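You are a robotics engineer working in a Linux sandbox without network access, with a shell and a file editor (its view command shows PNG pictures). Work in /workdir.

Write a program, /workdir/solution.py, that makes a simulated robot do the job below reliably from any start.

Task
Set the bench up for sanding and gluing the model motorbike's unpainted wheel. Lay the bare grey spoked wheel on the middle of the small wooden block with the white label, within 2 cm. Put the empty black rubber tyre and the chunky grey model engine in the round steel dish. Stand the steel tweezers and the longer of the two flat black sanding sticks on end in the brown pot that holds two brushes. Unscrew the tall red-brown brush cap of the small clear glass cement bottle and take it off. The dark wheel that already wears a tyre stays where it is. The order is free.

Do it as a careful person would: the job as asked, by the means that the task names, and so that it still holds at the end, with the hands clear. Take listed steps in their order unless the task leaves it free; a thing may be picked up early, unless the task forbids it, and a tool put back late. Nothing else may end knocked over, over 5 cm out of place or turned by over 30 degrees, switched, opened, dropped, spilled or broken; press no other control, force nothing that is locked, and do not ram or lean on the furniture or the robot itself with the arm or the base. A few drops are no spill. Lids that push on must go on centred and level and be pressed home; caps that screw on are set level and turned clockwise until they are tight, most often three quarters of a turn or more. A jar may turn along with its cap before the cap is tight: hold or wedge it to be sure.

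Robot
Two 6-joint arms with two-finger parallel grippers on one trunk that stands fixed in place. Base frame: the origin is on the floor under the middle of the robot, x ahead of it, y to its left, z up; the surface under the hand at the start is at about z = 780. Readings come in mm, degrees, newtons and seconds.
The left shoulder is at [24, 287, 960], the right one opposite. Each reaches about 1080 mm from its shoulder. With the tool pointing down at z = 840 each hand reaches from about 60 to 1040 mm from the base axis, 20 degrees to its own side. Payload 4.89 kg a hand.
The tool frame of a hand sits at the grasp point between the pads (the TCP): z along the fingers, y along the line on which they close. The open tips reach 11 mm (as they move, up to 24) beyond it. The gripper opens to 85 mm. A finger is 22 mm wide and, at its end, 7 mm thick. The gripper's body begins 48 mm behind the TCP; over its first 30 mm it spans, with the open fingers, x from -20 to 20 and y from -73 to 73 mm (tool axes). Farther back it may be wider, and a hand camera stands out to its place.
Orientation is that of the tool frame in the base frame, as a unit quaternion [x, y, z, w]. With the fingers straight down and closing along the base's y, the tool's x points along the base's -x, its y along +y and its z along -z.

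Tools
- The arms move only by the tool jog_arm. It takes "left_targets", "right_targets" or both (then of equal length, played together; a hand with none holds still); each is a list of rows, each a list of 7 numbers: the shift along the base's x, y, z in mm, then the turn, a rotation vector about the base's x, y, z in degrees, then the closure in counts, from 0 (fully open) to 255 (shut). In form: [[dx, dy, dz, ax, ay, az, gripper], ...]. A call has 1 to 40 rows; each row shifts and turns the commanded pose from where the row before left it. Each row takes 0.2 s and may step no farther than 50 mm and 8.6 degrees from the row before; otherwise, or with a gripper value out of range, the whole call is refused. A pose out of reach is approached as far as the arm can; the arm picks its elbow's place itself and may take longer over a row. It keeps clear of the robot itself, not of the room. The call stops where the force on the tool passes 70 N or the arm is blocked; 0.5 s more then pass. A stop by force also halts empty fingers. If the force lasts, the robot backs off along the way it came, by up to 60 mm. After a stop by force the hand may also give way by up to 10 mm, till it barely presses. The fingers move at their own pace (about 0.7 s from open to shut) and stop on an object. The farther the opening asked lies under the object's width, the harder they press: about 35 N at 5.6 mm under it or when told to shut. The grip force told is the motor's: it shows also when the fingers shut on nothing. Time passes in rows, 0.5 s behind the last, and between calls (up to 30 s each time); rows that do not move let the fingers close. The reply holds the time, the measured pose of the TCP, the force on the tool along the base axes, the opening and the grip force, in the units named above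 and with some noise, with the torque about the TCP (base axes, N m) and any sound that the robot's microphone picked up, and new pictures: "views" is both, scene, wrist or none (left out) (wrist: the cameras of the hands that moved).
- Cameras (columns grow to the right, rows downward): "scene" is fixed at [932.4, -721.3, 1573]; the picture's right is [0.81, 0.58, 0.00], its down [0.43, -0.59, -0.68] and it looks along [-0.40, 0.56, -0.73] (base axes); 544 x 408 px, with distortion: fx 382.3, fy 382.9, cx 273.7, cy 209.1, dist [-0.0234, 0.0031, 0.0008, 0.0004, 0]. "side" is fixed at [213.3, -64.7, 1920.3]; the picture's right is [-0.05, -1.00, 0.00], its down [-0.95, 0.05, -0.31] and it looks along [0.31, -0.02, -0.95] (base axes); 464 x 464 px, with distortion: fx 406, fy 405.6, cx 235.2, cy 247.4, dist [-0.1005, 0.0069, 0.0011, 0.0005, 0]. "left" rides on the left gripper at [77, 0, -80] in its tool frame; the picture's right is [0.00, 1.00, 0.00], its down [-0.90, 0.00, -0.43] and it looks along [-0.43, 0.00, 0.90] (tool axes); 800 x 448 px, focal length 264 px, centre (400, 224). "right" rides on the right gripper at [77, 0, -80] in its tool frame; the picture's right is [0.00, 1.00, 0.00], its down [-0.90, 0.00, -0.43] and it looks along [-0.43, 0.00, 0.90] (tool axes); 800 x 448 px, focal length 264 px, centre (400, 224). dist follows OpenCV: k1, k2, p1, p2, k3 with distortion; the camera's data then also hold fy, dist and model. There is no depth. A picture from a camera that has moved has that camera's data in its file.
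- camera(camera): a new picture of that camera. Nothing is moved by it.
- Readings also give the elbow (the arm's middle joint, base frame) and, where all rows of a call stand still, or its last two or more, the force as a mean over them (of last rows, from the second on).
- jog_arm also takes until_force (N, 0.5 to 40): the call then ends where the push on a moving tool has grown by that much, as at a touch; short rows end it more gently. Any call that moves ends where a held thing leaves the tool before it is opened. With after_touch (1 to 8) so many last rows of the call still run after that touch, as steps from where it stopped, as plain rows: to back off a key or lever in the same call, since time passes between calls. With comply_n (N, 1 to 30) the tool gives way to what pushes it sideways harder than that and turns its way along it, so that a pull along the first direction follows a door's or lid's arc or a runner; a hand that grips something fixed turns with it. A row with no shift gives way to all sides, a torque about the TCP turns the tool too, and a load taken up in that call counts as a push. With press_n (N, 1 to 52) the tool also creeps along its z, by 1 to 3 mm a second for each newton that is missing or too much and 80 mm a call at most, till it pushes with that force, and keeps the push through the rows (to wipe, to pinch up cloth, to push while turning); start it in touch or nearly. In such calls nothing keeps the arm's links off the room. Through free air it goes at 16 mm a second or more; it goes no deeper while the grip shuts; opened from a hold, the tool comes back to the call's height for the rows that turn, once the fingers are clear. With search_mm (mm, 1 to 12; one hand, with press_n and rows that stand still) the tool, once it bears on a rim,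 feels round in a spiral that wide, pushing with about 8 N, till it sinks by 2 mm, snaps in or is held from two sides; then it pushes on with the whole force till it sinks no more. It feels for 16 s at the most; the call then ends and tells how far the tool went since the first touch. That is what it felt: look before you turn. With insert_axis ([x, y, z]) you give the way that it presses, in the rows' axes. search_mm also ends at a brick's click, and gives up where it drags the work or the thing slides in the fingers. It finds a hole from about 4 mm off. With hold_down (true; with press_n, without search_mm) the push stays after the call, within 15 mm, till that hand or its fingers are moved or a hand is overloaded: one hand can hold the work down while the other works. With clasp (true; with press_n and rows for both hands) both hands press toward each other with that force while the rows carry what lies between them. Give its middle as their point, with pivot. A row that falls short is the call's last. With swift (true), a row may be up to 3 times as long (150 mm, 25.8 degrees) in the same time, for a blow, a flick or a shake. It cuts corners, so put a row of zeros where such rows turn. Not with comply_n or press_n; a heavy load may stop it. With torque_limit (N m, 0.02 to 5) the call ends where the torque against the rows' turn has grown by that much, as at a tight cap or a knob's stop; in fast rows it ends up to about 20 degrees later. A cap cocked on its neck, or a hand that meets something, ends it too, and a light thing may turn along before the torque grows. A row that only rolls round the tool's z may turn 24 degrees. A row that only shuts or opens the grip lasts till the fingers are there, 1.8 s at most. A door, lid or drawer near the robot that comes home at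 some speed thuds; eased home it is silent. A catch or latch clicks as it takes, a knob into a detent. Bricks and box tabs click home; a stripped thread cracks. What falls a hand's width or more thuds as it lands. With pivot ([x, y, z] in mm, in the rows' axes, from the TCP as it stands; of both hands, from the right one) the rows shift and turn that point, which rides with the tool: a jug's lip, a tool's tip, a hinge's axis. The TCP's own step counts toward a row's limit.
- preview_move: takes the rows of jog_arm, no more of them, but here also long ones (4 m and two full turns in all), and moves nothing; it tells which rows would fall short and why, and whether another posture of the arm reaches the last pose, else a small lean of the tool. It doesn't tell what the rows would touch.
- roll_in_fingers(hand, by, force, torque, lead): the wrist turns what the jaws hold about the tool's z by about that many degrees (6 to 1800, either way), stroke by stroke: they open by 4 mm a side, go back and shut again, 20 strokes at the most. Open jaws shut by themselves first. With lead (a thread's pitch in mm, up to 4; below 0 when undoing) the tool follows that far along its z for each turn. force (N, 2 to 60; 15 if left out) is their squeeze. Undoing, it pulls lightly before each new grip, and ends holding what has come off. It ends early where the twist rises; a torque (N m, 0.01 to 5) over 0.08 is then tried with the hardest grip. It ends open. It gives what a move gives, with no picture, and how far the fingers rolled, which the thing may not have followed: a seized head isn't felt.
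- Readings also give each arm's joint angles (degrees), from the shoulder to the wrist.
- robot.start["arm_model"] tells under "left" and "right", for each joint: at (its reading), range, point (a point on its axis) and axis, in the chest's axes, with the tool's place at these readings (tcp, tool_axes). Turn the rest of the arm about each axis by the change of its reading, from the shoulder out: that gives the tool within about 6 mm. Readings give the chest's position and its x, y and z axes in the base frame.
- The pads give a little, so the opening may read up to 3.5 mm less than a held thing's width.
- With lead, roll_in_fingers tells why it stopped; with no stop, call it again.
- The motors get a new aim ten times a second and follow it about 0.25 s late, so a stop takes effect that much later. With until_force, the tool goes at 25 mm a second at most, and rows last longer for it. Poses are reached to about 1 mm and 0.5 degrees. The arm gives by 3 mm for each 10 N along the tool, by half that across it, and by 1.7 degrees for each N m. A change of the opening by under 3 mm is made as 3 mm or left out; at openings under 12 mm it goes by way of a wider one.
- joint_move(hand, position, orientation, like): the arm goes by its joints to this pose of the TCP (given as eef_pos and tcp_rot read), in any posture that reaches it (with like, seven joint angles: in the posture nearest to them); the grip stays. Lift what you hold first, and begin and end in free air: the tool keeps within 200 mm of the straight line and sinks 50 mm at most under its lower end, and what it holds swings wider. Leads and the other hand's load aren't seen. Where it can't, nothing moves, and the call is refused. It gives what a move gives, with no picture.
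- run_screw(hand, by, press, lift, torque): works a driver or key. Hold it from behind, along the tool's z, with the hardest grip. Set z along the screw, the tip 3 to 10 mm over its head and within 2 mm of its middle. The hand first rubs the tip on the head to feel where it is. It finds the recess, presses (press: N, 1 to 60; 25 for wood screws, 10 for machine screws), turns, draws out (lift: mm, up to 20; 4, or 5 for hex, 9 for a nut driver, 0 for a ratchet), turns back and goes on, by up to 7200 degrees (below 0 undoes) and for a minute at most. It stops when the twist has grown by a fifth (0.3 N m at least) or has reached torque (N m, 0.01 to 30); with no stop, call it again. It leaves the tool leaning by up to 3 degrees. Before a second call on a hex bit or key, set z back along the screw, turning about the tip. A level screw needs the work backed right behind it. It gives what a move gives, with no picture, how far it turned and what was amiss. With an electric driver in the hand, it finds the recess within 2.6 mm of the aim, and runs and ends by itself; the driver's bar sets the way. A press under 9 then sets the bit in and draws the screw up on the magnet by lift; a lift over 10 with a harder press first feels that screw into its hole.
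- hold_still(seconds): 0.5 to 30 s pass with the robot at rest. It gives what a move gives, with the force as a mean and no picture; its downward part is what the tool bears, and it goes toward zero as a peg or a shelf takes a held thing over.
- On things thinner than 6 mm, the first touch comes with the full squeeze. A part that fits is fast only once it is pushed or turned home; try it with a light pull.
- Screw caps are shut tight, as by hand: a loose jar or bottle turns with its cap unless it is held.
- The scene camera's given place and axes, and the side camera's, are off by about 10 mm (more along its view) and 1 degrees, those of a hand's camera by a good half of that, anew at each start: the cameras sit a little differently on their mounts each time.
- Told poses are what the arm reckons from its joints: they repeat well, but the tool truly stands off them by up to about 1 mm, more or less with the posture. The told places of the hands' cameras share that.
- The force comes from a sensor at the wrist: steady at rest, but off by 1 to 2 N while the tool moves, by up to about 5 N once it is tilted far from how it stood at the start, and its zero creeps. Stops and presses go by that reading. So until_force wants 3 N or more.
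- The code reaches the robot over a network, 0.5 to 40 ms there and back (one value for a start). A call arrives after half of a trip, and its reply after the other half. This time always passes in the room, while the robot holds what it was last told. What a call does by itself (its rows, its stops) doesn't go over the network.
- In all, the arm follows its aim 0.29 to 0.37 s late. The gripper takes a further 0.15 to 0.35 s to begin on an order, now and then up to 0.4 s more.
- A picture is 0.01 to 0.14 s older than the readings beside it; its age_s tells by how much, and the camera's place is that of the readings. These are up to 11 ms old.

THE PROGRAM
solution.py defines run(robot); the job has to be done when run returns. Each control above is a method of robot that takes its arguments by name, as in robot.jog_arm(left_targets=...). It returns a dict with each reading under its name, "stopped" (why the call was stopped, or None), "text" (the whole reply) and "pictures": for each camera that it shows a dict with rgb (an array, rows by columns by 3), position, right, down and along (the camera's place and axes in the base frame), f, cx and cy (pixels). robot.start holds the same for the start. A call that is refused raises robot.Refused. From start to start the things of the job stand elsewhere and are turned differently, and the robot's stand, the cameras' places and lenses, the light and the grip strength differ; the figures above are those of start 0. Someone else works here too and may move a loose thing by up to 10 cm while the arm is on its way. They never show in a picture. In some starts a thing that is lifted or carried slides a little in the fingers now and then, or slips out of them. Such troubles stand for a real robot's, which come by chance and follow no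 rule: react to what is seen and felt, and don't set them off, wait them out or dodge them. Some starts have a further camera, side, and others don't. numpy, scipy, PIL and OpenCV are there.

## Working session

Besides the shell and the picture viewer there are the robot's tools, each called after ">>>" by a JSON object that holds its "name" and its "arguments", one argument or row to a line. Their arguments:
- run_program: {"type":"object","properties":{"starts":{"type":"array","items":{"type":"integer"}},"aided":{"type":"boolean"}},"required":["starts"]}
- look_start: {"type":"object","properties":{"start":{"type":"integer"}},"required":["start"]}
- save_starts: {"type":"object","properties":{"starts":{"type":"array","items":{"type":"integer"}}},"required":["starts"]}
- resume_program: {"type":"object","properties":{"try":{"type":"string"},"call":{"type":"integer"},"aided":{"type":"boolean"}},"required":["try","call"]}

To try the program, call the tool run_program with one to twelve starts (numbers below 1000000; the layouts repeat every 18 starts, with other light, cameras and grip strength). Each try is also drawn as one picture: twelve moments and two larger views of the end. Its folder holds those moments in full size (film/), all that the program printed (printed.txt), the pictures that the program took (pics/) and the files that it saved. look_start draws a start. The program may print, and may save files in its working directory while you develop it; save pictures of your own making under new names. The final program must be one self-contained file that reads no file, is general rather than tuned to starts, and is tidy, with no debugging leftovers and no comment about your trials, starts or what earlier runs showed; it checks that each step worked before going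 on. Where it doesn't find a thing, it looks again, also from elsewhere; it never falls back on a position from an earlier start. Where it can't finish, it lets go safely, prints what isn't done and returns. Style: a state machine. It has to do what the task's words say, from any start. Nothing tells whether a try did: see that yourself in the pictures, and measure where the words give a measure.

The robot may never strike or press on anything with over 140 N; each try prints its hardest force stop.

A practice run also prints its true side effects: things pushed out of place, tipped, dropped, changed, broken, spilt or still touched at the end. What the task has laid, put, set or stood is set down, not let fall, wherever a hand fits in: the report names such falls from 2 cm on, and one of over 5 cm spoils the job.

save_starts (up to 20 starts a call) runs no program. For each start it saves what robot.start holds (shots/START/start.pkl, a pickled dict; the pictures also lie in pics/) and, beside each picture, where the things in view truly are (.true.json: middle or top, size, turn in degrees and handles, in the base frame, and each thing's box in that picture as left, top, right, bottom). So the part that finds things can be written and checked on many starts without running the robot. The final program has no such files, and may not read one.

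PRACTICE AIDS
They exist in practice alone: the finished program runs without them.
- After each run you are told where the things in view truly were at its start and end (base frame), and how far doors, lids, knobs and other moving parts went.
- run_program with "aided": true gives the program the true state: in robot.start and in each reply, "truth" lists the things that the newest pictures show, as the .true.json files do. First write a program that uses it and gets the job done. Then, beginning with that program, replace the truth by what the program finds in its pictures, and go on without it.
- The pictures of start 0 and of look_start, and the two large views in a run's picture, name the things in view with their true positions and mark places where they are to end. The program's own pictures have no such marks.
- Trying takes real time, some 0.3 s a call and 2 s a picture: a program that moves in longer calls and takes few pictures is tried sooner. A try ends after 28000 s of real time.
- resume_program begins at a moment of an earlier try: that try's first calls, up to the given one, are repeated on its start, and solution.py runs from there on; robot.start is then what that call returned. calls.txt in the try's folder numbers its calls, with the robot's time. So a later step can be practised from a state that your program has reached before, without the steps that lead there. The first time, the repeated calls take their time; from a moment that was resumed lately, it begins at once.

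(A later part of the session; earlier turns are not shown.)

```bash
cd /workdir && cat src/50_cargo.py src/55_cap.py src/60_job.py dev/wrap.py
```

```text
# ---------------------------------------------------------------------------- ways to take and to set down

DISH_FLOOR, POT_FLOOR = 14.0, 9.0       # heights over their feet


def pad_point(width, tilt, depth):
    """The middle of that part of a pad which lies within a depth of its lowest point: in the tool frame, and its height."""
    x, z = np.meshgrid(np.linspace(-11, 11, 45), tip_reach(width) - np.linspace(0, 37, 75))
    height = -x * np.sin(np.radians(tilt)) - z * np.cos(np.radians(tilt))
    height -= height.min()
    low = height <= depth
    return np.array([x[low].mean(), 0.0, z[low].mean()]), height[low].mean()


@dataclass
class Grasp:
    """A way to hold a thing: the hand's pose, and how the thing then lies in the tool frame."""
    arm: Arm
    pose: np.ndarray
    spot: Spot

    def in_tool(self, x, y, z):
        return tool_axes(self.pose).T @ (self.spot.point(x, y, z) - self.pose[:3])


class Cargo:
    """A thing that has to go into or onto another."""
    shape = goal = None
    width = leeway = 0.0    # the opening that holds it, and by how much that may differ
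    gape = release = 0.0    # the opening on the way to it, and by how much the fingers open to let go
    tips = depth = 0.0      # how far the fingertips stay above the ground, and how far the pads reach up the thing
    tilts = (0, 15, -15, 28)
    early = 9.0             # how far above its seat it may come to rest

    def holds(self, spot):
        """Places between the pads (x, y in the thing's frame), each with a yaw of the hand."""
        raise NotImplementedError

    def seats(self, grasp, goal, taken):
        """Hand poses that set the thing down, each with its side of the goal (a bearing) and a merit."""
        raise NotImplementedError

    def grasps(self, arm, spot):
        for tilt in self.tilts:
            contact, height = pad_point(self.width, tilt, self.depth)
            for (x, y), yaw in self.holds(spot):
                point = spot.point(x, y, self.tips + height)
                for unwrapped in arm.yaws(yaw, point):
                    yield Grasp(arm, pose_with(point, contact, unwrapped, tilt), spot)

    def balls(self, grasp):
        """The held thing as balls in the tool frame that reach no lower than its foot."""
        radii = np.minimum(self.shape.body[:, 2], 24)
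        return np.array([[*grasp.in_tool(x, y, min(radius, top * 0.9)), radius] for (x, y, _, top), radius in zip(self.shape.body, radii)])


class Wheel(Cargo):
    shape, goal = WHEEL, BLOCK
    width, leeway, gape, release, tips, depth = 56, 3.5, 69, 9, 2, 11

    def holds(self, spot):
        return [((0, 0), yaw) for yaw in range(0, 360, 15)]

    def seats(self, grasp, goal, taken):
        return [(pose_with(goal.point(0, 0, 16), grasp.in_tool(0, 0, 0), yaw, grasp.pose[4]), yaw, 0) for yaw in range(0, 360, 20)]


class Engine(Cargo):
    """Held across its crankcase, and laid to one side of the dish's floor."""
    shape, goal = ENGINE, DISH
    width, leeway, gape, release, tips, depth = 28, 4.5, 46, 9, 8, 13

    def holds(self, spot):
        return [((0, 0), spot.turn + turn) for turn in (0, 180)]

    def seats(self, grasp, goal, taken):
        return [(pose_with(goal.point(0, 0, DISH_FLOOR) + 14 * heading(side), grasp.in_tool(-6, 0, 0), side + turn, grasp.pose[4]), side, 0)
                for side in range(0, 360, 20) for turn in (-90, 90)]


class Tyre(Cargo):
    """Held by its wall, and leant on the engine from the other side of the dish."""
    shape, goal = TYRE, DISH
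    width, leeway, gape, release, tips, depth = 8.5, 4.5, 26, 9, 1, 11
    early = 30.0

    def holds(self, spot):
        return [(25.3 * heading(side - spot.turn)[:2], side + turn) for side in range(0, 360, 20) for turn in (-90, 90)]

    def seats(self, grasp, goal, taken):
        wall = bearing(-tool_axes(grasp.pose) @ grasp.in_tool(0, 0, 6))
        turn = 90 * np.sign(wrap(grasp.pose[3] - wall))
        sides = [(taken[0] + 180 + off, -abs(off) / 5) for off in (0, -20, 20, -40, 40)] if taken else [(side, 0) for side in range(0, 360, 20)]
        return [(pose_with(goal.point(0, 0, DISH_FLOOR) + heading(side), grasp.in_tool(0, 0, 0), side + turn, grasp.pose[4]), side, merit)
                for side, merit in sides]


class LongTool(Cargo):
    """Held near one end by a slanting hand, turned upright, and stood beside the brushes, leaning a little outwards."""
    goal = POT
    length = inset = 0.0
    ends = {}               # the ends by which it may be held (the sign of x)
    tips, release = 0.7, 10
    tilts = (-30, -20, -40, 30)
    early = 18.0

    def holds(self, spot):
        return [((end * (self.length / 2 - self.inset), 0), spot.turn + turn) for end in self.ends for turn in (0, 180)]

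    def seats(self, grasp, goal, taken):
        foot = max((grasp.in_tool(end * self.length / 2, 0, 2) for end in (-1, 1)), key=np.linalg.norm)
        along = np.sign(tool_axes(grasp.pose) @ foot @ heading(grasp.pose[3]))
        if along * grasp.pose[4] < 0:
            return []
        seats = []
        for side, off, turn in itertools.product(goal.turn + np.array([-90, 90]), (0, -25, 25), (0, 180)):
            tilt = grasp.pose[4] - along * 90 + (10 if turn else -10)
            crowded = any(abs(wrap(side - other)) < 60 for other in taken)
            seats.append((pose_with(goal.point(0, 0, POT_FLOOR) + 18 * heading(side + off), foot, side + off + turn, tilt),
                          side + off, -abs(off) / 8 - 12 * crowded))
        return seats


class Tweezers(LongTool):
    shape, ends = TWEEZERS, (-1,)
    length, inset, width, leeway, gape, depth = 105, 14, 3.5, 2.4, 17, 6


class Stick(LongTool):
    shape, ends = STICK, (-1, 1)
    length, inset, width, leeway, gape, depth = 135, 20, 21.5, 3, 33, 3.5


def ease(rig, arm, poses, opening, weights, other_pose=None):
    """How comfortable each pose is; minus infinity where the arm can't take it."""
    free, hand, tips = rig.gaps(arm, poses, opening, rig.other(arm).rest if other_pose is None else other_pose)
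    turned = np.abs(np.asarray(poses)[:, 3] - [bearing(pose[:2] - arm.base[:2]) for pose in poses])
    merit = np.minimum(free, 25) / 3 + weights[0] * np.minimum(hand, 5) + weights[1] * np.minimum(tips, 0) - turned / 40
    return np.where((free > 3) & (hand > -8), merit, -np.inf)


def choose_seat(rig, cargo, grasp, goal, taken, refused=()):
    """The best way to set a held thing down, as (merit, hand pose, side), or None."""
    arm = grasp.arm
    seats = [(np.r_[pose[:3], yaw, pose[4]], side, merit) for pose, side, merit in cargo.seats(grasp, goal, taken)
             for yaw in arm.yaws(pose[3], pose)]
    if not seats:
        return None
    poses = np.array([pose for pose, _, _ in seats])
    merits = np.minimum(ease(rig, arm, poses, cargo.width, (1, 0)), ease(rig, arm, raised(poses, cargo.goal.height + 25), cargo.width, (0, 0)) + 3)
    merits += [merit - 10 * sum(abs(wrap(side - other)) < 15 for other in refused) for _, side, merit in seats]
    merits -= np.abs(poses[:, 3] - grasp.pose[3]) / 60
    load, arm.load = arm.load, cargo.balls(grasp)
    hovers = ((k, rig.above(arm, poses[k], 20)) for k in np.argsort(-merits) if np.isfinite(merits[k]))
    best = next((k for k, hover in hovers if np.isfinite(ease(rig, arm, [hover], cargo.width, (0, 0))[0])), None)
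    arm.load = load
    return None if best is None else (merits[best], *seats[best][:2])


def choose_grasp(rig, cargo, spot, goal, taken, failed):
    """The best grasp from which the thing can be set down as well."""
    best, best_merit = None, -np.inf
    for arm in (rig.left, rig.right):
        grasps = list(cargo.grasps(arm, spot))
        poses = np.array([grasp.pose for grasp in grasps])
        merits = np.minimum(ease(rig, arm, poses, cargo.gape, (1, 1.5)), ease(rig, arm, raised(poses, 50), cargo.gape, (0, 0)) + 5)
        merits -= np.abs(poses[:, 4] - cargo.tilts[0]) / 3
        for pose in failed:
            merits -= 15 * ((np.abs(wrap(poses[:, 3] - pose[3], 180)) < 25) & (np.linalg.norm(poses[:, :2] - pose[:2], axis=1) < 15))
        for k in np.argsort(-merits):
            if merits[k] + 10 < best_merit or not np.isfinite(merits[k]):
                break
            seat = choose_seat(rig, cargo, grasps[k], goal, taken)
            if seat and merits[k] + seat[0] > best_merit:
                best, best_merit = grasps[k], merits[k] + seat[0]
    if best is None:
        raise Setback(f"no hand can take the {cargo.shape.name} to the {cargo.goal.name}")
    return best


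# ---------------------------------------------------------------------------- the bottle and its cap

BOTTLE_WIDTH, CAP_WIDTH = 41.0, 27.5
STROKE = 60.0           # how far the cap is turned with one grip
PITCH = 2.7             # how far it rises in a full turn


def holding_pose(bottle, yaw):
    """The hand that holds the bottle comes in nearly level, and takes it low down."""
    return pose_with(bottle.point(0, 0, 16.5), [0, 0, tip_reach(BOTTLE_WIDTH) - 7], yaw, -60)


def turning_pose(bottle, yaw, up=0.0):
    """The hand that turns the cap leans the other way, and swings about the bottle's axis."""
    return pose_with(bottle.point(0, 0, 51 + up), [0, 0, tip_reach(CAP_WIDTH) - 4], yaw, 35)


def choose_hands(rig, bottle, failed):
    """The best way for two hands to meet at the bottle, as (holder, its yaw, turner, its yaw in mid stroke)."""
    best, best_merit = None, -np.inf
    for holder, direction in itertools.product((rig.left, rig.right), range(0, 360, 5)):
        turner = rig.other(holder)
        for yaw in holder.yaws(direction, bottle.at):
            hold = holding_pose(bottle, yaw)
            merit = ease(rig, holder, [hold, drawn_back(hold, 30), drawn_back(hold, 60)], 62, (1, 1.5)).min()
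            merit -= 15 * sum(abs(wrap(yaw - other)) < 15 for other in failed)
            for off in range(-80, 81, 10) if merit > best_merit else []:
                for middle in turner.yaws(direction + off, bottle.at):
                    poses = [turning_pose(bottle, middle + swing, up) for swing in (-STROKE / 2, 0, STROKE / 2) for up in (0, 55)]
                    alone = ease(rig, turner, poses, 38, (1, 0)).min()
                    together = rig.gaps(turner, poses, 38, hold, BOTTLE_WIDTH)[0].min()
                    total = min(merit, alone + 2, 1.5 * together + 12) - abs(off) / 100
                    if together > -4 and total > best_merit:
                        best, best_merit = (holder, yaw, turner, middle), total
    if best is None:
        raise Setback("the hands can't meet at the bottle")
    return best


def choose_cap_rest(rig, arm, bottle, heights):
    """A pose that lays the cap on its side on a bare, level patch near the bottle."""
    span = np.hypot(*np.mgrid[-7:8, -7:8]) * BENCH_GRID.cell
    highest = ndimage.maximum_filter(heights, footprint=span <= 35)
    places = BENCH_GRID.points()
    away = np.linalg.norm(places - bottle.at[:2], axis=-1)
    cost = np.where(away > 80, away + 25 * np.maximum(highest - MAT - 3, 0), np.inf)[::3, ::3]
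    options = [pose_with([*place, MAT + 13.5] + 15 * heading(yaw), [0, 0, tip_reach(CAP_WIDTH) - 4], yaw, -55)
               for place in places[::3, ::3].reshape(-1, 2)[np.argsort(cost, None)[:40]] for direction in range(0, 360, 20)
               for yaw in arm.yaws(direction, place)]
    merits = np.minimum(ease(rig, arm, options, 38, (1, 1)), ease(rig, arm, raised(options, 60), 38, (0, 0)) + 5)
    merits -= BENCH_GRID.sample(np.minimum(np.kron(cost, np.ones((3, 3))), 1e4), np.array(options)) / 20
    merits -= np.abs(np.array(options)[:, 3] - arm.pose[3]) / 60
    if not np.isfinite(merits.max()):
        raise Setback("there is no place for the cap")
    return options[np.argmax(merits)]


# ---------------------------------------------------------------------------- the job

ATTEMPTS = 7            # setbacks after which a part of the job is given up
NO_LOAD = np.zeros((0, 4))


class Job:
    """The state machine. Each state is a method that does one step, checks it and returns the next state."""

    def __init__(self, robot):
        self.rig = Rig(robot)
        self.bench = Bench(self.rig)
        self.waiting = [Wheel(), Engine(), Tyre(), Tweezers(), Stick()]
        self.cap_to_do = True
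        self.undone = []
        self.sides = {BLOCK: [], DISH: [], POT: []}     # which sides of each goal are taken
        self.begin(None)

    def begin(self, cargo):
        self.cargo, self.grasp, self.hands = cargo, None, None
        self.setbacks, self.failed, self.refused = 0, [], []

    def run(self):
        state = self.survey
        while state:
            try:
                state = state()
            except (Setback, self.rig.robot.Refused) as setback:
                print(f"{state.__name__}: {setback}")
                self.setbacks += 1
                self.lost = getattr(setback, "shape", None)
                state = self.recover if self.setbacks < ATTEMPTS + 4 else None
        print("Not done: " + "; ".join(self.undone) if self.undone else "The job is done.")

    def survey(self):
        self.bench.survey(SHAPES)
        return self.next_part

    def next_part(self):
        self.begin(self.waiting.pop(0) if self.waiting else None)
        if self.cargo:
            return self.find_thing
        return self.find_bottle if self.cap_to_do else self.finish

    def finish(self):
        for arm in (self.rig.left, self.rig.right):
            self.rig.park(arm)

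    # -- moving a thing

    def plan(self):
        cargo, spots = self.cargo, self.bench.spots
        for shape in (cargo.shape, cargo.goal):
            if shape not in spots:
                raise Lost(shape)
        self.bench.shape_relief(cargo.shape)
        try:
            return choose_grasp(self.rig, cargo, spots[cargo.shape], spots[cargo.goal], self.sides[cargo.goal], self.failed)
        finally:
            self.bench.shape_relief()

    def nearer_hand(self, shape):
        place = self.bench.leads[shape][0].at if self.bench.leads[shape] else np.zeros(3)
        return self.rig.left if place[1] > 0 else self.rig.right

    def find_thing(self):
        for shape in (self.cargo.goal, self.cargo.shape):
            self.bench.locate(self.nearer_hand(shape), shape)
        return self.approach

    def approach(self):
        rig, shape = self.rig, self.cargo.shape
        self.grasp = self.plan()
        arm = self.grasp.arm
        rig.park(rig.other(arm))
        rig.grip(arm, self.cargo.gape)
        hover = rig.above(arm, self.grasp.pose, 20)
        if not self.bench.still_there(arm, shape, hover):
            self.bench.suspect(shape, self.grasp.spot.at)
            raise Setback(f"the {shape.name} is no longer where it was")
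        rig.travel(arm, hover)
        return self.take

    def take(self):
        rig, cargo, grasp, arm = self.rig, self.cargo, self.grasp, self.grasp.arm
        self.failed.append(grasp.pose)
        self.bench.suspect(cargo.shape, grasp.spot.at)
        swing = (tip_reach(cargo.width) - tip_reach(cargo.gape)) * np.cos(np.radians(grasp.pose[4]))
        ground = raised(grasp.pose, -cargo.tips - swing)
        rig.move(arm, [raised(ground, cargo.shape.height + 9)])
        left = rig.feel(arm, raised(ground, -10))
        if left is None or left > 17:
            raise Setback(f"the fingers did not come down beside the {cargo.shape.name}")
        rise = arm.pose[2] - ground[2] + 1
        grasp.pose, grasp.spot = raised(grasp.pose, rise), Spot(grasp.spot.at + [0, 0, rise], grasp.spot.turn)
        rig.move(arm, [grasp.pose], 4)
        if abs(rig.squeeze(arm, cargo.width) - cargo.width) > cargo.leeway:
            raise Setback(f"the fingers did not shut on the {cargo.shape.name}")
        self.failed.pop()
        self.bench.remove(cargo.shape)
        self.bench.shape_relief()
        arm.load = cargo.balls(grasp)
        rig.move(arm, [raised(grasp.pose, 15)], 8)
        return self.carry

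    def holding(self, arm, width, leeway):
        return len(arm.load) > 0 and abs(self.rig.reading(arm, "opening") - width) <= leeway and self.rig.reading(arm, "grip_force") > 4

    def check_hold(self):
        if not self.holding(self.grasp.arm, self.cargo.width, self.cargo.leeway):
            raise Setback(f"the {self.cargo.shape.name} has left the fingers")

    def carry(self):
        rig, cargo, arm = self.rig, self.cargo, self.grasp.arm
        self.check_hold()
        goal = self.bench.locate(arm, cargo.goal)
        seat = choose_seat(rig, cargo, self.grasp, goal, self.sides[cargo.goal], self.refused)
        if seat is None:
            raise Setback(f"the {cargo.goal.name} is out of reach")
        _, self.seat, self.side = seat
        hover = rig.above(arm, self.seat, 20)
        if not self.bench.still_there(arm, cargo.goal, hover):
            self.bench.suspect(cargo.goal, goal.at)
            raise Setback(f"the {cargo.goal.name} is no longer where it was")
        rig.travel(arm, hover)
        return self.set_down

    def set_down(self):
        rig, cargo, arm = self.rig, self.cargo, self.grasp.arm
        self.check_hold()
        self.refused.append(self.side)
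        self.bench.suspect(cargo.goal, self.bench.spots[cargo.goal].at)
        rig.move(arm, [raised(self.seat, min(arm.pose[2] - self.seat[2], cargo.goal.height + 15))], 20)
        left = rig.feel(arm, raised(self.seat, -14), 3.5)
        self.check_hold()
        if left is None or left > 14 + cargo.early:
            raise Setback(f"the {cargo.shape.name} did not come to rest in its place")
        self.let_go(arm, cargo.release)
        self.sides[cargo.goal].append(self.side)
        if cargo.goal is POT:
            self.bench.potted.append((self.side - self.bench.spots[POT].turn, cargo.length))
        self.bench.shape_relief()
        return self.check_place

    def let_go(self, arm, release):
        self.rig.grip(arm, self.rig.reading(arm, "opening") + release)
        arm.load = NO_LOAD
        self.rig.move(arm, [drawn_back(arm.pose, 45)], 10)

    def check_place(self):
        self.bench.locate(self.grasp.arm, self.cargo.goal)
        return self.next_part

    # -- the cap

    def find_bottle(self):
        self.bench.locate(self.nearer_hand(BOTTLE), BOTTLE)
        return self.hold_bottle

    def hold_bottle(self):
        rig, bottle = self.rig, self.bench.spots[BOTTLE]
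        self.bench.shape_relief(BOTTLE)
        self.hands = holder, yaw, turner, _ = choose_hands(rig, bottle, self.failed)
        self.bench.shape_relief()
        rig.park(turner)
        rig.grip(holder, 62)
        hold = holding_pose(bottle, yaw)
        before = drawn_back(hold, 55)
        present = self.bench.still_there(holder, BOTTLE, rig.above(holder, before))
        self.bench.suspect(BOTTLE, bottle.at)
        if not present:
            raise Setback("the bottle is no longer where it was")
        rig.travel(holder, before)
        self.failed.append(yaw)
        if rig.feel(holder, hold, 5) is not None:
            raise Setback("the fingers met something on their way to the bottle")
        if abs(rig.grip(holder, BOTTLE_WIDTH - 12) - BOTTLE_WIDTH) > 3:
            raise Setback("the fingers did not shut on the bottle")
        return self.reach_cap

    def reach_cap(self):
        rig, bottle, (_, _, turner, middle) = self.rig, self.bench.spots[BOTTLE], self.hands
        rig.grip(turner, CAP_WIDTH + 14)
        first = turning_pose(bottle, middle - STROKE / 2)
        rig.travel(turner, rig.above(turner, first, 45))
        if rig.feel(turner, first, 5) is not None:
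            raise Setback("the fingers met something on their way to the cap")
        self.turned = 0.0
        return self.turn_cap

    def turn_cap(self):
        rig, bottle, (_, _, turner, middle) = self.rig, self.bench.spots[BOTTLE], self.hands
        swings = np.linspace(-STROKE / 2, STROKE / 2, 10)
        if abs(rig.grip(turner, CAP_WIDTH - 12) - CAP_WIDTH) > 3.5:
            raise Setback("the fingers did not shut on the cap")
        rig.move(turner, [turning_pose(bottle, middle + swing, (swing - swings[0]) / 360 * PITCH) for swing in swings[1:]])
        self.turned += STROKE
        if self.turned > 400 and self.cap_is_free():
            return self.lift_cap
        if self.turned > 900:
            raise Setback("the cap does not come loose")
        rig.grip(turner, CAP_WIDTH + 9)
        rig.move(turner, [turning_pose(bottle, middle + swing) for swing in swings[-2::-1]])
        return self.turn_cap

    def pull_on_bottle(self):
        self.rig.reply = self.rig.robot.hold_still(seconds=0.5)
        return self.rig.reading(self.hands[0], "wrist_force")

    def cap_is_free(self):
        """Lifts the cap a little: if it is still on its thread, the hand on the bottle feels it."""
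        turner = self.hands[2]
        down, before = turner.pose, self.pull_on_bottle()
        self.rig.move(turner, [raised(down, 6)], 2)
        if self.pull_on_bottle()[2] - before[2] < 2:
            return True
        self.rig.move(turner, [down], 2)
        return False

    def lift_cap(self):
        rig, (holder, _, turner, _) = self.rig, self.hands
        if rig.feel(turner, raised(turner.pose, 48), 6) is not None:
            raise Setback("the brush caught in the bottle's neck")
        grip = np.array([0, 0, tip_reach(CAP_WIDTH) - 4])
        down = tool_axes(turner.pose).T @ [0, 0, -1.0]
        turner.load = np.array([[*grip, 14], [*(grip + 15 * down), 14], [*(grip + 38 * down), 5]])
        self.cap_to_do = False
        return self.release_bottle

    def release_bottle(self):
        rig, holder = self.rig, self.hands[0]
        rig.grip(holder, 60)
        rig.move(holder, [drawn_back(holder.pose, 55)], 12)
        rig.park(holder)
        return self.lay_cap

    def lay_cap(self):
        rig, turner = self.rig, self.hands[2]
        rest = choose_cap_rest(rig, turner, self.bench.spots[BOTTLE], rig.relief.height)
        rig.travel(turner, raised(rest, 18))
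        if rig.feel(turner, raised(rest, -10), 3.5) is None:
            raise Setback("the cap did not come to rest")
        rig.grip(turner, CAP_WIDTH + 10)
        turner.load = NO_LOAD
        rig.move(turner, [raised(turner.pose, 40)], 10)
        return self.finish

    # -- setbacks

    def recover(self):
        rig, cargo = self.rig, self.cargo
        if self.setbacks > ATTEMPTS:
            self.undone.append(cargo.shape.name if cargo else "cap")
            return None
        if cargo is None:
            return None
        arm = self.grasp.arm if self.grasp else None
        if arm and self.holding(arm, cargo.width, cargo.leeway):
            rig.move(arm, [rig.above(arm, arm.pose)], 15)
            return self.carry
        if arm:
            if len(arm.load):
                self.bench.suspect(cargo.shape, arm.pose)
                arm.load = NO_LOAD
            rig.grip(arm, cargo.gape)
            rig.move(arm, [rig.above(arm, arm.pose)], 15)
        if self.lost:
            self.bench.survey([self.lost], 10.0 * self.setbacks)
        return self.find_thing


def run(robot):
    Job(robot).run()


# ======== development logging ========
import pickle, time, traceback
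NAMES={'wheel':'grey spoked wheel','tyre':'black rubber tyre','engine':'grey model engine','tweezers':'steel tweezers','sanding stick':'broad sanding stick','cement bottle':'glass cement bottle','wooden block':'wooden display base','steel dish':'steel parts dish','brush pot':'brush pot'}
np.set_printoptions(suppress=True, precision=1, linewidth=200)
import builtins
LOG = open('log.txt', 'w'); CALLS = open('replies.txt', 'w')
def print(*a, **k):
    line = ' '.join(str(x) for x in a); LOG.write(line + '\n'); LOG.flush()
    if not line.startswith((' ', '[')) or line.startswith('      !'): builtins.print(line[:200])
class Proxy:
    def __init__(s, robot):
        s.r, s.start, s.Refused, s.T, s.n, s.t, s.views, s.tag = robot, robot.start, robot.Refused, {}, 0, 0, [], ''
        s.note(robot.start)
    def note(s, rep):
        s.t = rep.get('t', s.t)
        for t in rep.get('truth') or []:
            p = t.get('centre') or t.get('top')
            if p is None: continue
            o = s.T.get(t['name'])
            if o is not None:
                q = o.get('centre') or o.get('top')
                if np.linalg.norm(np.subtract(p, q)) > 3 and t['name'] not in ('tweezer leg', 'dish'): print(f"      ~{s.n} {t['name']} {np.array(q)} -> {np.array(p)} yaw {o.get('yaw')}->{t.get('yaw')}")
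            s.T[t['name']] = t
    def __getattr__(s, name):
        def call(**k):
            rep = getattr(s.r, name)(**k); s.n += 1; s.note(rep)
            CALLS.write(f"== {s.n} {name} {s.tag}\n{rep.get('text', '')}\n")
            if rep.get('stopped') and 'as was asked' not in rep['stopped']: print(f"      ! call {s.n}: {rep['stopped']}")
            extra = [l for l in rep.get('text', '').split('\n') if 'sound' in l.lower() or 'thud' in l.lower()]
            if extra: print(f"      ! call {s.n}: {extra}")
            return rep
        return call
    def err(s, shape, spot):
        t = s.T.get(NAMES[shape.name]) if shape.name != 'steel dish' else s.T.get('dish')
        if t is None: return ''
        c = np.array((t.get('centre') or t.get('top'))[:2]); yaw = t.get('yaw', 0)
        if shape is ENGINE: c = c + 7.2 * heading(yaw)[:2] + 1.3 * heading(yaw + 90)[:2]
        if shape is TWEEZERS: c = c - 2 * heading(yaw + 90)[:2]
        return f"err {spot.at[:2] - c} turn {wrap(spot.turn - yaw) if shape.turnable else 0:.0f}"
def patch(cls, name, after):
    if not hasattr(cls, name): return
    old = getattr(cls, name)
    def new(self, *a, **k):
        out = old(self, *a, **k); after(self, out, *a); return out
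    setattr(cls, name, new)
def run(robot):
    P = Proxy(robot); t0 = time.time()
    def keep(rig, v, arm):
        d = {k: x for k, x in vars(v).items() if k not in ('tone', 'ink', 'edges', 'grain', 'free', 'rgb')}
        P.views.append(dict(view=d, rgb=v.rgb.astype(np.uint8), call=P.n, tag=P.tag, pose=arm.pose.copy(), load=arm.load.copy(), opening=float(rig.reading(arm, 'opening')), truth=dict(P.T), live=v if P.tag.startswith('survey') else None))
    patch(Rig, 'look', keep)
    patch(Rig, 'feel', lambda rig, out, arm, *a: print(f"      feel {out if out is None else round(out, 1)} at {arm.pose}"))
    patch(Rig, 'squeeze', lambda rig, out, arm, *a: print(f"      squeeze {out} {rig.reading(arm, 'grip_force')}"))
    patch(Bench, 'note', lambda b, out, scan, shape, c, *a: print(f"      look {shape.name} at {c[:2]}: " + ' '.join(f"{l.at[:2].round()}{l.score:.2f}{'c' if l.close else ''}" for l in b.leads[shape])))
    patch(Bench, 'locate', lambda b, out, arm, shape, *a: print(f"      located {shape.name} {out.at} {out.turn:.0f} s {out.score:.2f} {P.err(shape, out)}"))
    patch(Bench, 'still_there', lambda b, out, arm, shape, *a: print(f"      still {shape.name} {out} {getattr(b, 'dbg', '')}"))
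    patch(Bench, 'survey', lambda b, out, shapes, *a: print(f"      lamp {b.rig.lamp} mounts {b.rig.mounts}\n" + '\n'.join(f"      {s.name}: " + ' '.join(f"{l.at[:2].round()}{l.score:.2f}" for l in b.leads[s]) + ' ' + (P.err(s, b.leads[s][0]) if b.leads[s] else '') for s in shapes)))
    patch(Job, 'plan', lambda j, g: print(f"      grasp {g.arm.name} {g.pose}"))
    def trace(name):
        old = getattr(Job, name)
        def new(self):
            P.tag = name + ':' + (self.cargo.shape.name if self.cargo else '')
            print(f"[{P.n} t{P.t:.0f} r{time.time() - t0:.0f}] {P.tag}", flush=True); return old(self)
        new.__name__ = name; setattr(Job, name, new)
    for name in STATES: trace(name)
    try: Job(P).run()
    except Exception: traceback.print_exc(); print(traceback.format_exc())
    for d in P.views:
        v = d.pop('live')
        if v is not None: d['view'].update(eye=v.eye, axes=v.axes)
    CALLS.flush()
    pickle.dump(P.views, open('log.pkl', 'wb'))
    print(f"end calls {P.n} t {P.t:.0f} real {time.time() - t0:.0f}")
STATES = [n for n in 'survey find_thing approach take carry set_down check_place find_bottle hold_bottle reach_cap turn_cap lift_cap release_bottle lay_cap recover finish review give_up put_back check_cap'.split() if hasattr(Job, n)]
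```

View /workdir/start0/pics/000_scene.png

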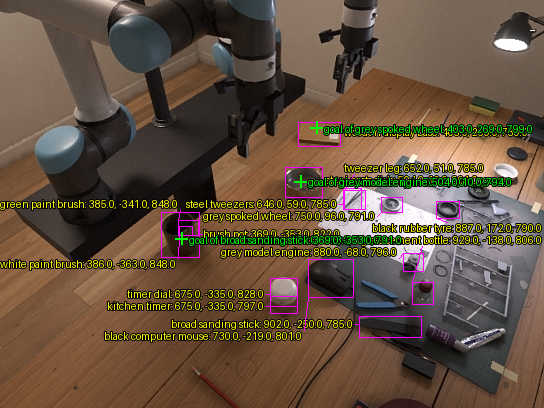

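```bash
cd /workdir && for f in dev/t_held.py dev/t_plan2.py dev/t_lamp2.py tools/data.py tools/logs.py dev/t_find.py dev/t_end.py; do echo "#### $f"; cat $f; done; ls runs
```

```text
#### dev/t_held.py
import sys; sys.path.insert(0,'tools')
from logs import *
import re
np.set_printoptions(suppress=True,precision=1,linewidth=200)
def along_edges(view,first,second):
    du,dv=np.moveaxis(second-first,-1,0); e=pick(view.edges,first)
    return (e[...,0]*(dv*dv-du*du)-e[...,1]*2*du*dv)/(du*du+dv*dv+1e-9)
def droop(view,pose,grip,foot,halves,bar=0.35):
    axes=tool_axes(pose); px=lambda p: view.project(pose[:3]+p@axes.T)
    shares=np.arange(0.3,1.2,0.005); total=0
    for side in (-1,1):
        ends=np.array([(side*halves[0]+a,side*halves[1]+a+b) for a in np.arange(-3,3.1,.5) for b in np.arange(-5,5.1,.5)])
        y=ends[:,:1]+(ends[:,1:]-ends[:,:1])*shares
        u=px(grip+(foot-grip)*shares[:,None]+y[...,None]*[0,1,0])
        total=total+np.cumsum(along_edges(view,u[:,:-1],u[:,1:])-bar,1).max(0)
    angles=np.arange(-8,20,.5)
    feet=grip+Rotation.from_rotvec(angles[:,None]*[0,-1,0],degrees=True).apply(foot-grip)
    rows=px(grip+(foot-grip)*shares[1:,None])[:,1]
    s=np.interp(px(feet)[:,1],rows[::-1],total[::-1])-np.abs(angles)*0.1
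    return angles[np.argmax(s)],px(feet[np.argmax(s)]),s.max()
ims=[];errs=[]
def mounts(run):
    m=re.search(r"mounts (\{.*\})",open(f'runs/{run}/log.txt').read())[1]; return eval(m.replace('array','np.array'))
for run in sys.argv[1:]:
  seen=0
  for d in views(run,lambda d:len(d['load'])>5 and ('carry' in d['tag'] or 'line_up' in d['tag'] or ':' not in d['tag']) and not (run=='017_start106' and d['call']>232)):
    v=d['v']
    if run.startswith('018'): v.remount(mounts('017'+run[3:])[v.hand])
    stick='sanding' in d['tag']; n='broad sanding stick' if stick else 'steel tweezers'; t=d['truth'][n]; l=d['load'][:,:3]
    if np.linalg.norm(l[0])>np.linalg.norm(l[-1]): l=l[::-1]
    a=(l[-1]-l[0])/np.linalg.norm(l[-1]-l[0]); up=np.array([a[2],0,-a[0]]); c=l.mean(0)-up*(0.5 if stick else 3)
    L,ins=(135,20) if stick else (105,14)
    ang,u,s=droop(v,d['pose'],c-a*(L/2-ins),c+a*L/2,(10.8,10.8) if stick else (1,5))
    ex=np.degrees(np.arcsin(abs((tool_axes(d['pose'])@a)[2]))); tt=min(t['tilt'],180-t['tilt']); true=tt-ex if d['pose'][4]<np.degrees(np.arctan2(a[0],a[2])) and False else None
    w=tool_axes(d['pose'])@a; sg=1 if w@heading(d['pose'][3])<0 else -1
    errs.append(ang-sg*(tt-ex)); print(run[-3:],d['call'],n[-5:],f'est {ang:.1f} true {sg*(tt-ex):.0f} score {s:.0f}',end=' | ' if len(errs)%3 else '\n')
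    im=v.rgb.copy(); dot(im,u); ims.append(im[30:260,350:450])
print(); print(np.mean(errs),np.std(errs)); show('a',tile(ims,14),0.7)
#### dev/t_plan2.py
import sys; sys.path.insert(0,'tools')
from data import *
class Fake:
    def __init__(s,k): s.start=start(k)
rng=np.random.default_rng(int(sys.argv[1])); jit=float(sys.argv[2])
for k in range(18):
    T=truth(k); 
    if 'dish' in T: T['steel parts dish']=dict(centre=T['dish']['top'],yaw=0)
    rig=Rig(Fake(k)); B=Bench(rig); B.heights[:]=MAT; rig.left.pose=rig.left.rest; rig.right.pose=rig.right.rest
    bot=np.array(T['glass cement bottle']['centre'][:2])
    for xy,r,z in ((bot+[-254,-197],35,830),(bot+[-199,-81],45,820)): B.heights[np.linalg.norm(BENCH_GRID.points()-xy,axis=-1)<r]=z
    for sh in SHAPES:
        if NAMES[sh.name] not in T: print('missing',sh.name); continue
        c,yaw=true_at(T,sh); B.spots[sh]=Spot(np.array([*c,780 if sh in (BLOCK,DISH,POT) else 783.])+jit*heading(rng.uniform(0,360)),yaw)
    out=[]; sides={BLOCK:[],DISH:[],POT:[]}; t0=time.time()
    for c in (Wheel(),Engine(),Tyre(),Tweezers(),Stick()):
        try:
            B.shape_relief(c.shape); g=choose_grasp(rig,c,B.spots[c.shape],B.spots[c.goal],sides[c.goal],[]); gp=rig.gaps(g.arm,g.pose,c.gape)[:,0]
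            B.remove(c.shape); B.shape_relief(); g.arm.load=c.balls(g); g.arm.opening=c.width
            m,p,side=choose_seat(rig,c,g,B.spots[c.goal],sides[c.goal]); sp=rig.gaps(g.arm,p)[:,0]
            g.arm.pose=raised(g.pose,15); r=rig.route(g.arm,rig.above(g.arm,p,20)); g.arm.pose=g.arm.rest; g.arm.load=NO_LOAD
            sides[c.goal].append(side); B.potted+=[(side-B.spots[POT].turn,c.length)] if c.goal is POT else []
            out.append(f"{g.arm.name[0]} t{g.pose[4]:.0f} {min(gp[0],sp[0]):.0f}/{min(gp[1],sp[1]):.0f}{'D' if len(r)>3 else ''}")
        except (Setback,KeyError) as e: out.append('FAIL '+str(e)[:12]+f' {g.pose.round()} {p.round()}'); rig.left.load=rig.right.load=NO_LOAD; rig.left.pose=rig.left.rest; rig.right.pose=rig.right.rest
    try:
        B.shape_relief(BOTTLE); h,y,t,mid=choose_hands(rig,B.spots[BOTTLE],[]); B.shape_relief()
        h.pose=holding_pose(B.spots[BOTTLE],y); h.opening=41; t.opening=41; tg=rig.gaps(t,[turning_pose(B.spots[BOTTLE],mid+d) for d in (-30,0,30)])[0].min()
        out.append(f"hold {h.name[0]} {y:.0f}/{mid:.0f} {tg:.0f} {rig.gaps(h,h.pose,41,t.rest)[0,0]:.0f}"); rig.route(t,rig.above(t,turning_pose(B.spots[BOTTLE],mid-30),45))
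        t.pose=turning_pose(B.spots[BOTTLE],mid+30,55); h.pose=drawn_back(h.pose,55); rig.route(h,h.rest); h.pose=h.rest
        p=choose_cap_rest(rig,t,B.spots[BOTTLE],rig.relief.height); rig.route(t,raised(p,18)); out.append(f'{(p[:2]-bot).round()}')
    except Setback as e: out.append('FAIL '+str(e)[:30])
    print(k,' | '.join(out),round(time.time()-t0))
#### dev/t_lamp2.py
import sys; sys.path.insert(0,'tools')
from data import *
class Fake:
    def __init__(s,k): s.start=start(k)
rig=Rig(Fake(0)); rig.right.pose=rig.right.rest; L=rig.left
lamps=np.array([(x,y,1153) for x in (700,850) for y in (400,600)],float)
for tilt in (75,85):
 for x,y in ((620,150),(600,220),(560,120),(520,260),(500,400),(540,450),(560,350),(480,500),(520,560)):
  o=[]
  for z in (1060,1090,1120):
    best=None
    for yaw in range(-60,91,10):
        p=np.array([x,y,z,yaw,tilt],float); g=rig.gaps(L,p).min()
        if g<8: continue
        A=tool_axes(p); eye=p[:3]+A@CAMERA_IN_TOOL; C=A@np.array([[0,1,0],[-.9,0,-.43],[-.43,0,.9]]).T; l=(lamps-eye)@C; u=l[:,:2]/l[:,2:]*264+[400,224]
        c=np.abs(u[:,0]-400).max()
        if l[:,2].min()>0 and (best is None or c<best[0]): best=(round(c),yaw,round(g),round(u[:,1].min()),round(u[:,1].max()))
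    o.append(best)
  print(tilt,x,y,o)
#### tools/data.py
import sys,pickle,glob,os,time; sys.path.insert(0,'/workdir/tools')
from truth import *
def source(*parts):
    return ''.join(open(f).read() for f in sorted(glob.glob('/workdir/src/*.py')) if not parts or os.path.basename(f)[:2] in parts)
exec(source())
def load(run):
    d=pickle.load(open(f'/workdir/runs/{run}/views.pkl','rb')); out={}
    for k,vs in d['views'].items():
        out[k]=[]
        for s in vs:
            v=View.__new__(View); v.__dict__.update(s); v.rgb=v.rgb.astype(np.float32); out[k].append(v)
    return out,d['mounts']
def show(name,im,gamma=0.75):
    im=np.clip(im,0,255).astype(np.float32)
    cv2.imwrite(f'/workdir/view/{name}.png',(255*(im[...,::-1]/255.)**gamma).astype(np.uint8) if im.ndim==3 else im.astype(np.uint8))
def loadc(run,keys=None):
    f=f'/workdir/runs/{run}/cal.pkl'; V,M=load(run)
    if not os.path.exists(f):
        for h in M:
            sv=[v for v in V['survey'] if v.hand==h]
            for v in sv: v.remount(np.zeros(6))
            M[h]=adjust(sv,np.zeros(6),(1,6))
        pickle.dump((M,[(v.eye,v.axes) for v in V['survey']]),open(f,'wb'))
    M,P=pickle.load(open(f,'rb'))
    for k,vs in V.items():
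        for v in vs: v.remount(M[v.hand])
    for v,(e,a) in zip(V['survey'],P): v.eye,v.axes=e,a
    V={k:vs for k,vs in V.items() if keys is None or k in keys}
    for k,vs in V.items():
        for v in vs: v.mask_robot(13); v.tone=tones(v.rgb); v.ink=ink(v.rgb); v.grain=grain(v.tone); v.edges=edge_field(v.tone)
    return V,M

RUNS=['004_start1','004_start3','004_start13']+[f'011_start{s}' for s in (0,2,4,5,7,16)]
def truthof(run):
    T=truth(int(run.split('start')[1])%18); T['steel parts dish']=dict(centre=T['dish']['top']); return T
_C={}
def get(run):
    if run not in _C: _C[run]=(loadc(run)[0],truthof(run))
    return _C[run]
def rect(v,c,yaw,z,half,cell,img=None):
    a=np.arange(-half[0],half[0]+1e-6,cell); b=np.arange(-half[1],half[1]+1e-6,cell)
    P=np.array([*c[:2],z])+a[None,:,None]*heading(yaw)-b[:,None,None]*heading(yaw+90)
    u=v.project(P).astype(np.float32)
    return cv2.remap(v.rgb if img is None else img,u[...,0],u[...,1],cv2.INTER_CUBIC), cv2.remap(v.free,u[...,0],u[...,1],cv2.INTER_LINEAR)

NAMES={'wheel':'grey spoked wheel','tyre':'black rubber tyre','engine':'grey model engine','tweezers':'steel tweezers','sanding stick':'broad sanding stick','cement bottle':'glass cement bottle','wooden block':'wooden display base','steel dish':'steel parts dish','brush pot':'brush pot'}
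SHAPES=[WHEEL,TYRE,ENGINE,TWEEZERS,STICK,BOTTLE,BLOCK,DISH,POT]
def true_at(T,shape):
    t=T[NAMES[shape.name]]; c=np.array(t['centre'][:2])
    if shape is ENGINE: c=c+7.2*heading(t['yaw'])[:2]+1.3*heading(t['yaw']+90)[:2]
    if shape is TWEEZERS: c=c-2*heading(t['yaw']+90)[:2]
    return c,t.get('yaw',0)

def cm(h,lo=776,hi=830): return cv2.applyColorMap(np.clip((np.nan_to_num(h)-lo)/(hi-lo)*255,0,255).astype(np.uint8),cv2.COLORMAP_TURBO)[...,::-1].astype(np.float32)*~np.isnan(h)[...,None]
#### tools/logs.py
import sys; sys.path.insert(0,'/workdir/tools')
from data import *
def views(run,pred=lambda d:True,full=True):
    L=[d for d in pickle.load(open(f'/workdir/runs/{run}/log.pkl','rb')) if pred(d)]
    for d in L:
        v=View.__new__(View); v.__dict__.update(d['view']); v.rgb=d.pop('rgb').astype(np.float32); d['v']=v
        if full: v.mask_robot(13); v.tone=tones(v.rgb); v.ink=ink(v.rgb); v.grain=grain(v.tone); v.edges=edge_field(v.tone)
    return L
def tile(ims,cols):
    h=max(i.shape[0] for i in ims); w=max(i.shape[1] for i in ims); rows=-(-len(ims)//cols); o=np.zeros((rows*h,cols*w,3),np.float32)
    for k,i in enumerate(ims): o[k//cols*h:k//cols*h+i.shape[0],k%cols*w:k%cols*w+i.shape[1]]=i if i.ndim==3 else i[...,None]
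    return o
def dot(im,u,c=(255,0,0),r=2):
    for p in np.reshape(u,(-1,2)): cv2.circle(im,(int(round(p[0])),int(round(p[1]))),r,c,-1)
#### dev/t_find.py
import sys,os; os.environ['OMP_NUM_THREADS']=os.environ['OPENBLAS_NUM_THREADS']='1'; sys.path.insert(0,'tools')
from data import *
import multiprocessing as mp
cv2.setNumThreads(1)
mode=sys.argv[1]; only=[a for a in sys.argv[2:] if a!='-v']
shapes=[sh for sh in SHAPES if not only or any(o in sh.name for o in only)]
def one(run):
    V,M=loadc(run,['survey'] if mode=='survey' else [NAMES[s.name] for s in shapes]); T=truthof(run); t0=time.time(); out={}
    if mode=='survey': sc=Scan(V['survey'],Grid(130,-600,480,600,2.0))
    for sh in shapes:
        c,yaw=true_at(T,sh); n=NAMES[sh.name]
        if mode=='close':
            if n not in V: continue
            sc=Scan(V[n],Grid.around(c,143.5,1.5))
        foot=780 if sh in (BLOCK,DISH,POT) else 782
        C=sc.search(sh,foot,100); F=sc.find(sh,foot,4,4); rank=([np.linalg.norm(f.at[:2]-c)<14 for f in C]+[True]).index(True); G=fit(sc.views,sh,Spot(np.array([*c,783]),yaw),(778,786))
        ok=[np.linalg.norm(f.at[:2]-c)<14 for f in F]
        tr=max([f for f,o in zip(F,ok) if o],key=lambda f:f.score,default=None); fa=max([f for f,o in zip(F,ok) if not o],key=lambda f:f.score,default=Spot(np.zeros(3),0))
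        b=np.array(T['glass cement bottle']['centre'][:2]); d=lambda f:(f.at[:2]-c)@np.array([heading(yaw)[:2],heading(yaw+90)[:2]]).T
        out[sh.name]=([tr.score,fa.score,np.linalg.norm(tr.at[:2]-c),tr.at[2],rank] if tr else [np.nan,fa.score]+[np.nan]*3,
          f"{run[9:]:>2} "+(f"rank {rank} {tr.score:.2f} d {d(tr).round(1)} z {tr.at[2]:.1f} a {wrap(tr.turn-yaw) if sh.turnable else 0:.1f}" if tr else f'MISSED {rank}')+f" G {G.score:.2f} {d(G).round(1)}"+f" | {fa.score:.2f} {(fa.at[:2]-b).round()}",
          showing(sc.views,sh,tr.pose)[0][0] if tr else None)
    return out,time.time()-t0
with mp.Pool(2) as p: res=p.map(one,RUNS,1)
print('time',np.mean([r[1] for r in res]).round(1))
for sh in shapes:
    rs=[r[0][sh.name] for r in res if sh.name in r[0]]; v=np.array([r[0] for r in rs])
    print(f"{sh.name:14} true {np.nanmin(v[:,0]):.2f}..{np.nanmax(v[:,0]):.2f} false {v[:,1].max():.2f} gap {np.nanmin(v[:,0]-v[:,1]):.2f} err {np.nanmean(v[:,2]):.1f}/{np.nanmax(v[:,2]):.1f} z {np.nanmean(v[:,3]):.1f} rank {np.nanmax(v[:,4])} missed {np.isnan(v[:,0]).sum()}")
    if '-v' in sys.argv:
        print('\n'.join(r[1] for r in rs)); m=np.array([r[2] for r in rs if r[2] is not None]); np.set_printoptions(linewidth=200); print(' mean',m.mean(0).round(2)); print(' min ',m.min(0).round(2))
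#### dev/t_end.py
import sys; sys.path.insert(0,'tools')
from logs import *
np.set_printoptions(suppress=True,precision=0,linewidth=200)
for run in sys.argv[1:]:
    L=pickle.load(open(f'runs/{run}/log.pkl','rb')); T=L[-1]['truth']; p=T['brush pot']; o=run[9:]
    R=np.array([heading(p['yaw'])[:2],heading(p['yaw']+90)[:2]])
    for n in ('steel tweezers','broad sanding stick','white paint brush','green paint brush'):
        t=T.get(n)
        if t: o+=f" | {n[:5]} {R@(np.array(t['centre'][:2])-p['centre'][:2])} t{t.get('tilt')} {t.get('foot_top_z')}"
    print(o, T['black rubber tyre'].get('size'), [k for k in T['black rubber tyre']])
002_start0
003_start3
004_start1
004_start13
004_start3
005_start0
006_start0
007_start3
008_start3
009_start1
009_start3
010_start3
011_start0
011_start16
011_start2
011_start4
011_start5
011_start7
012_start0
013_start0
014_start0
015_start0
016_start1
016_start6
017_start100
017_start101
017_start102
017_start103
017_start104
017_start105
017_start106
017_start107
018_start103
018_start106
018_start107
```

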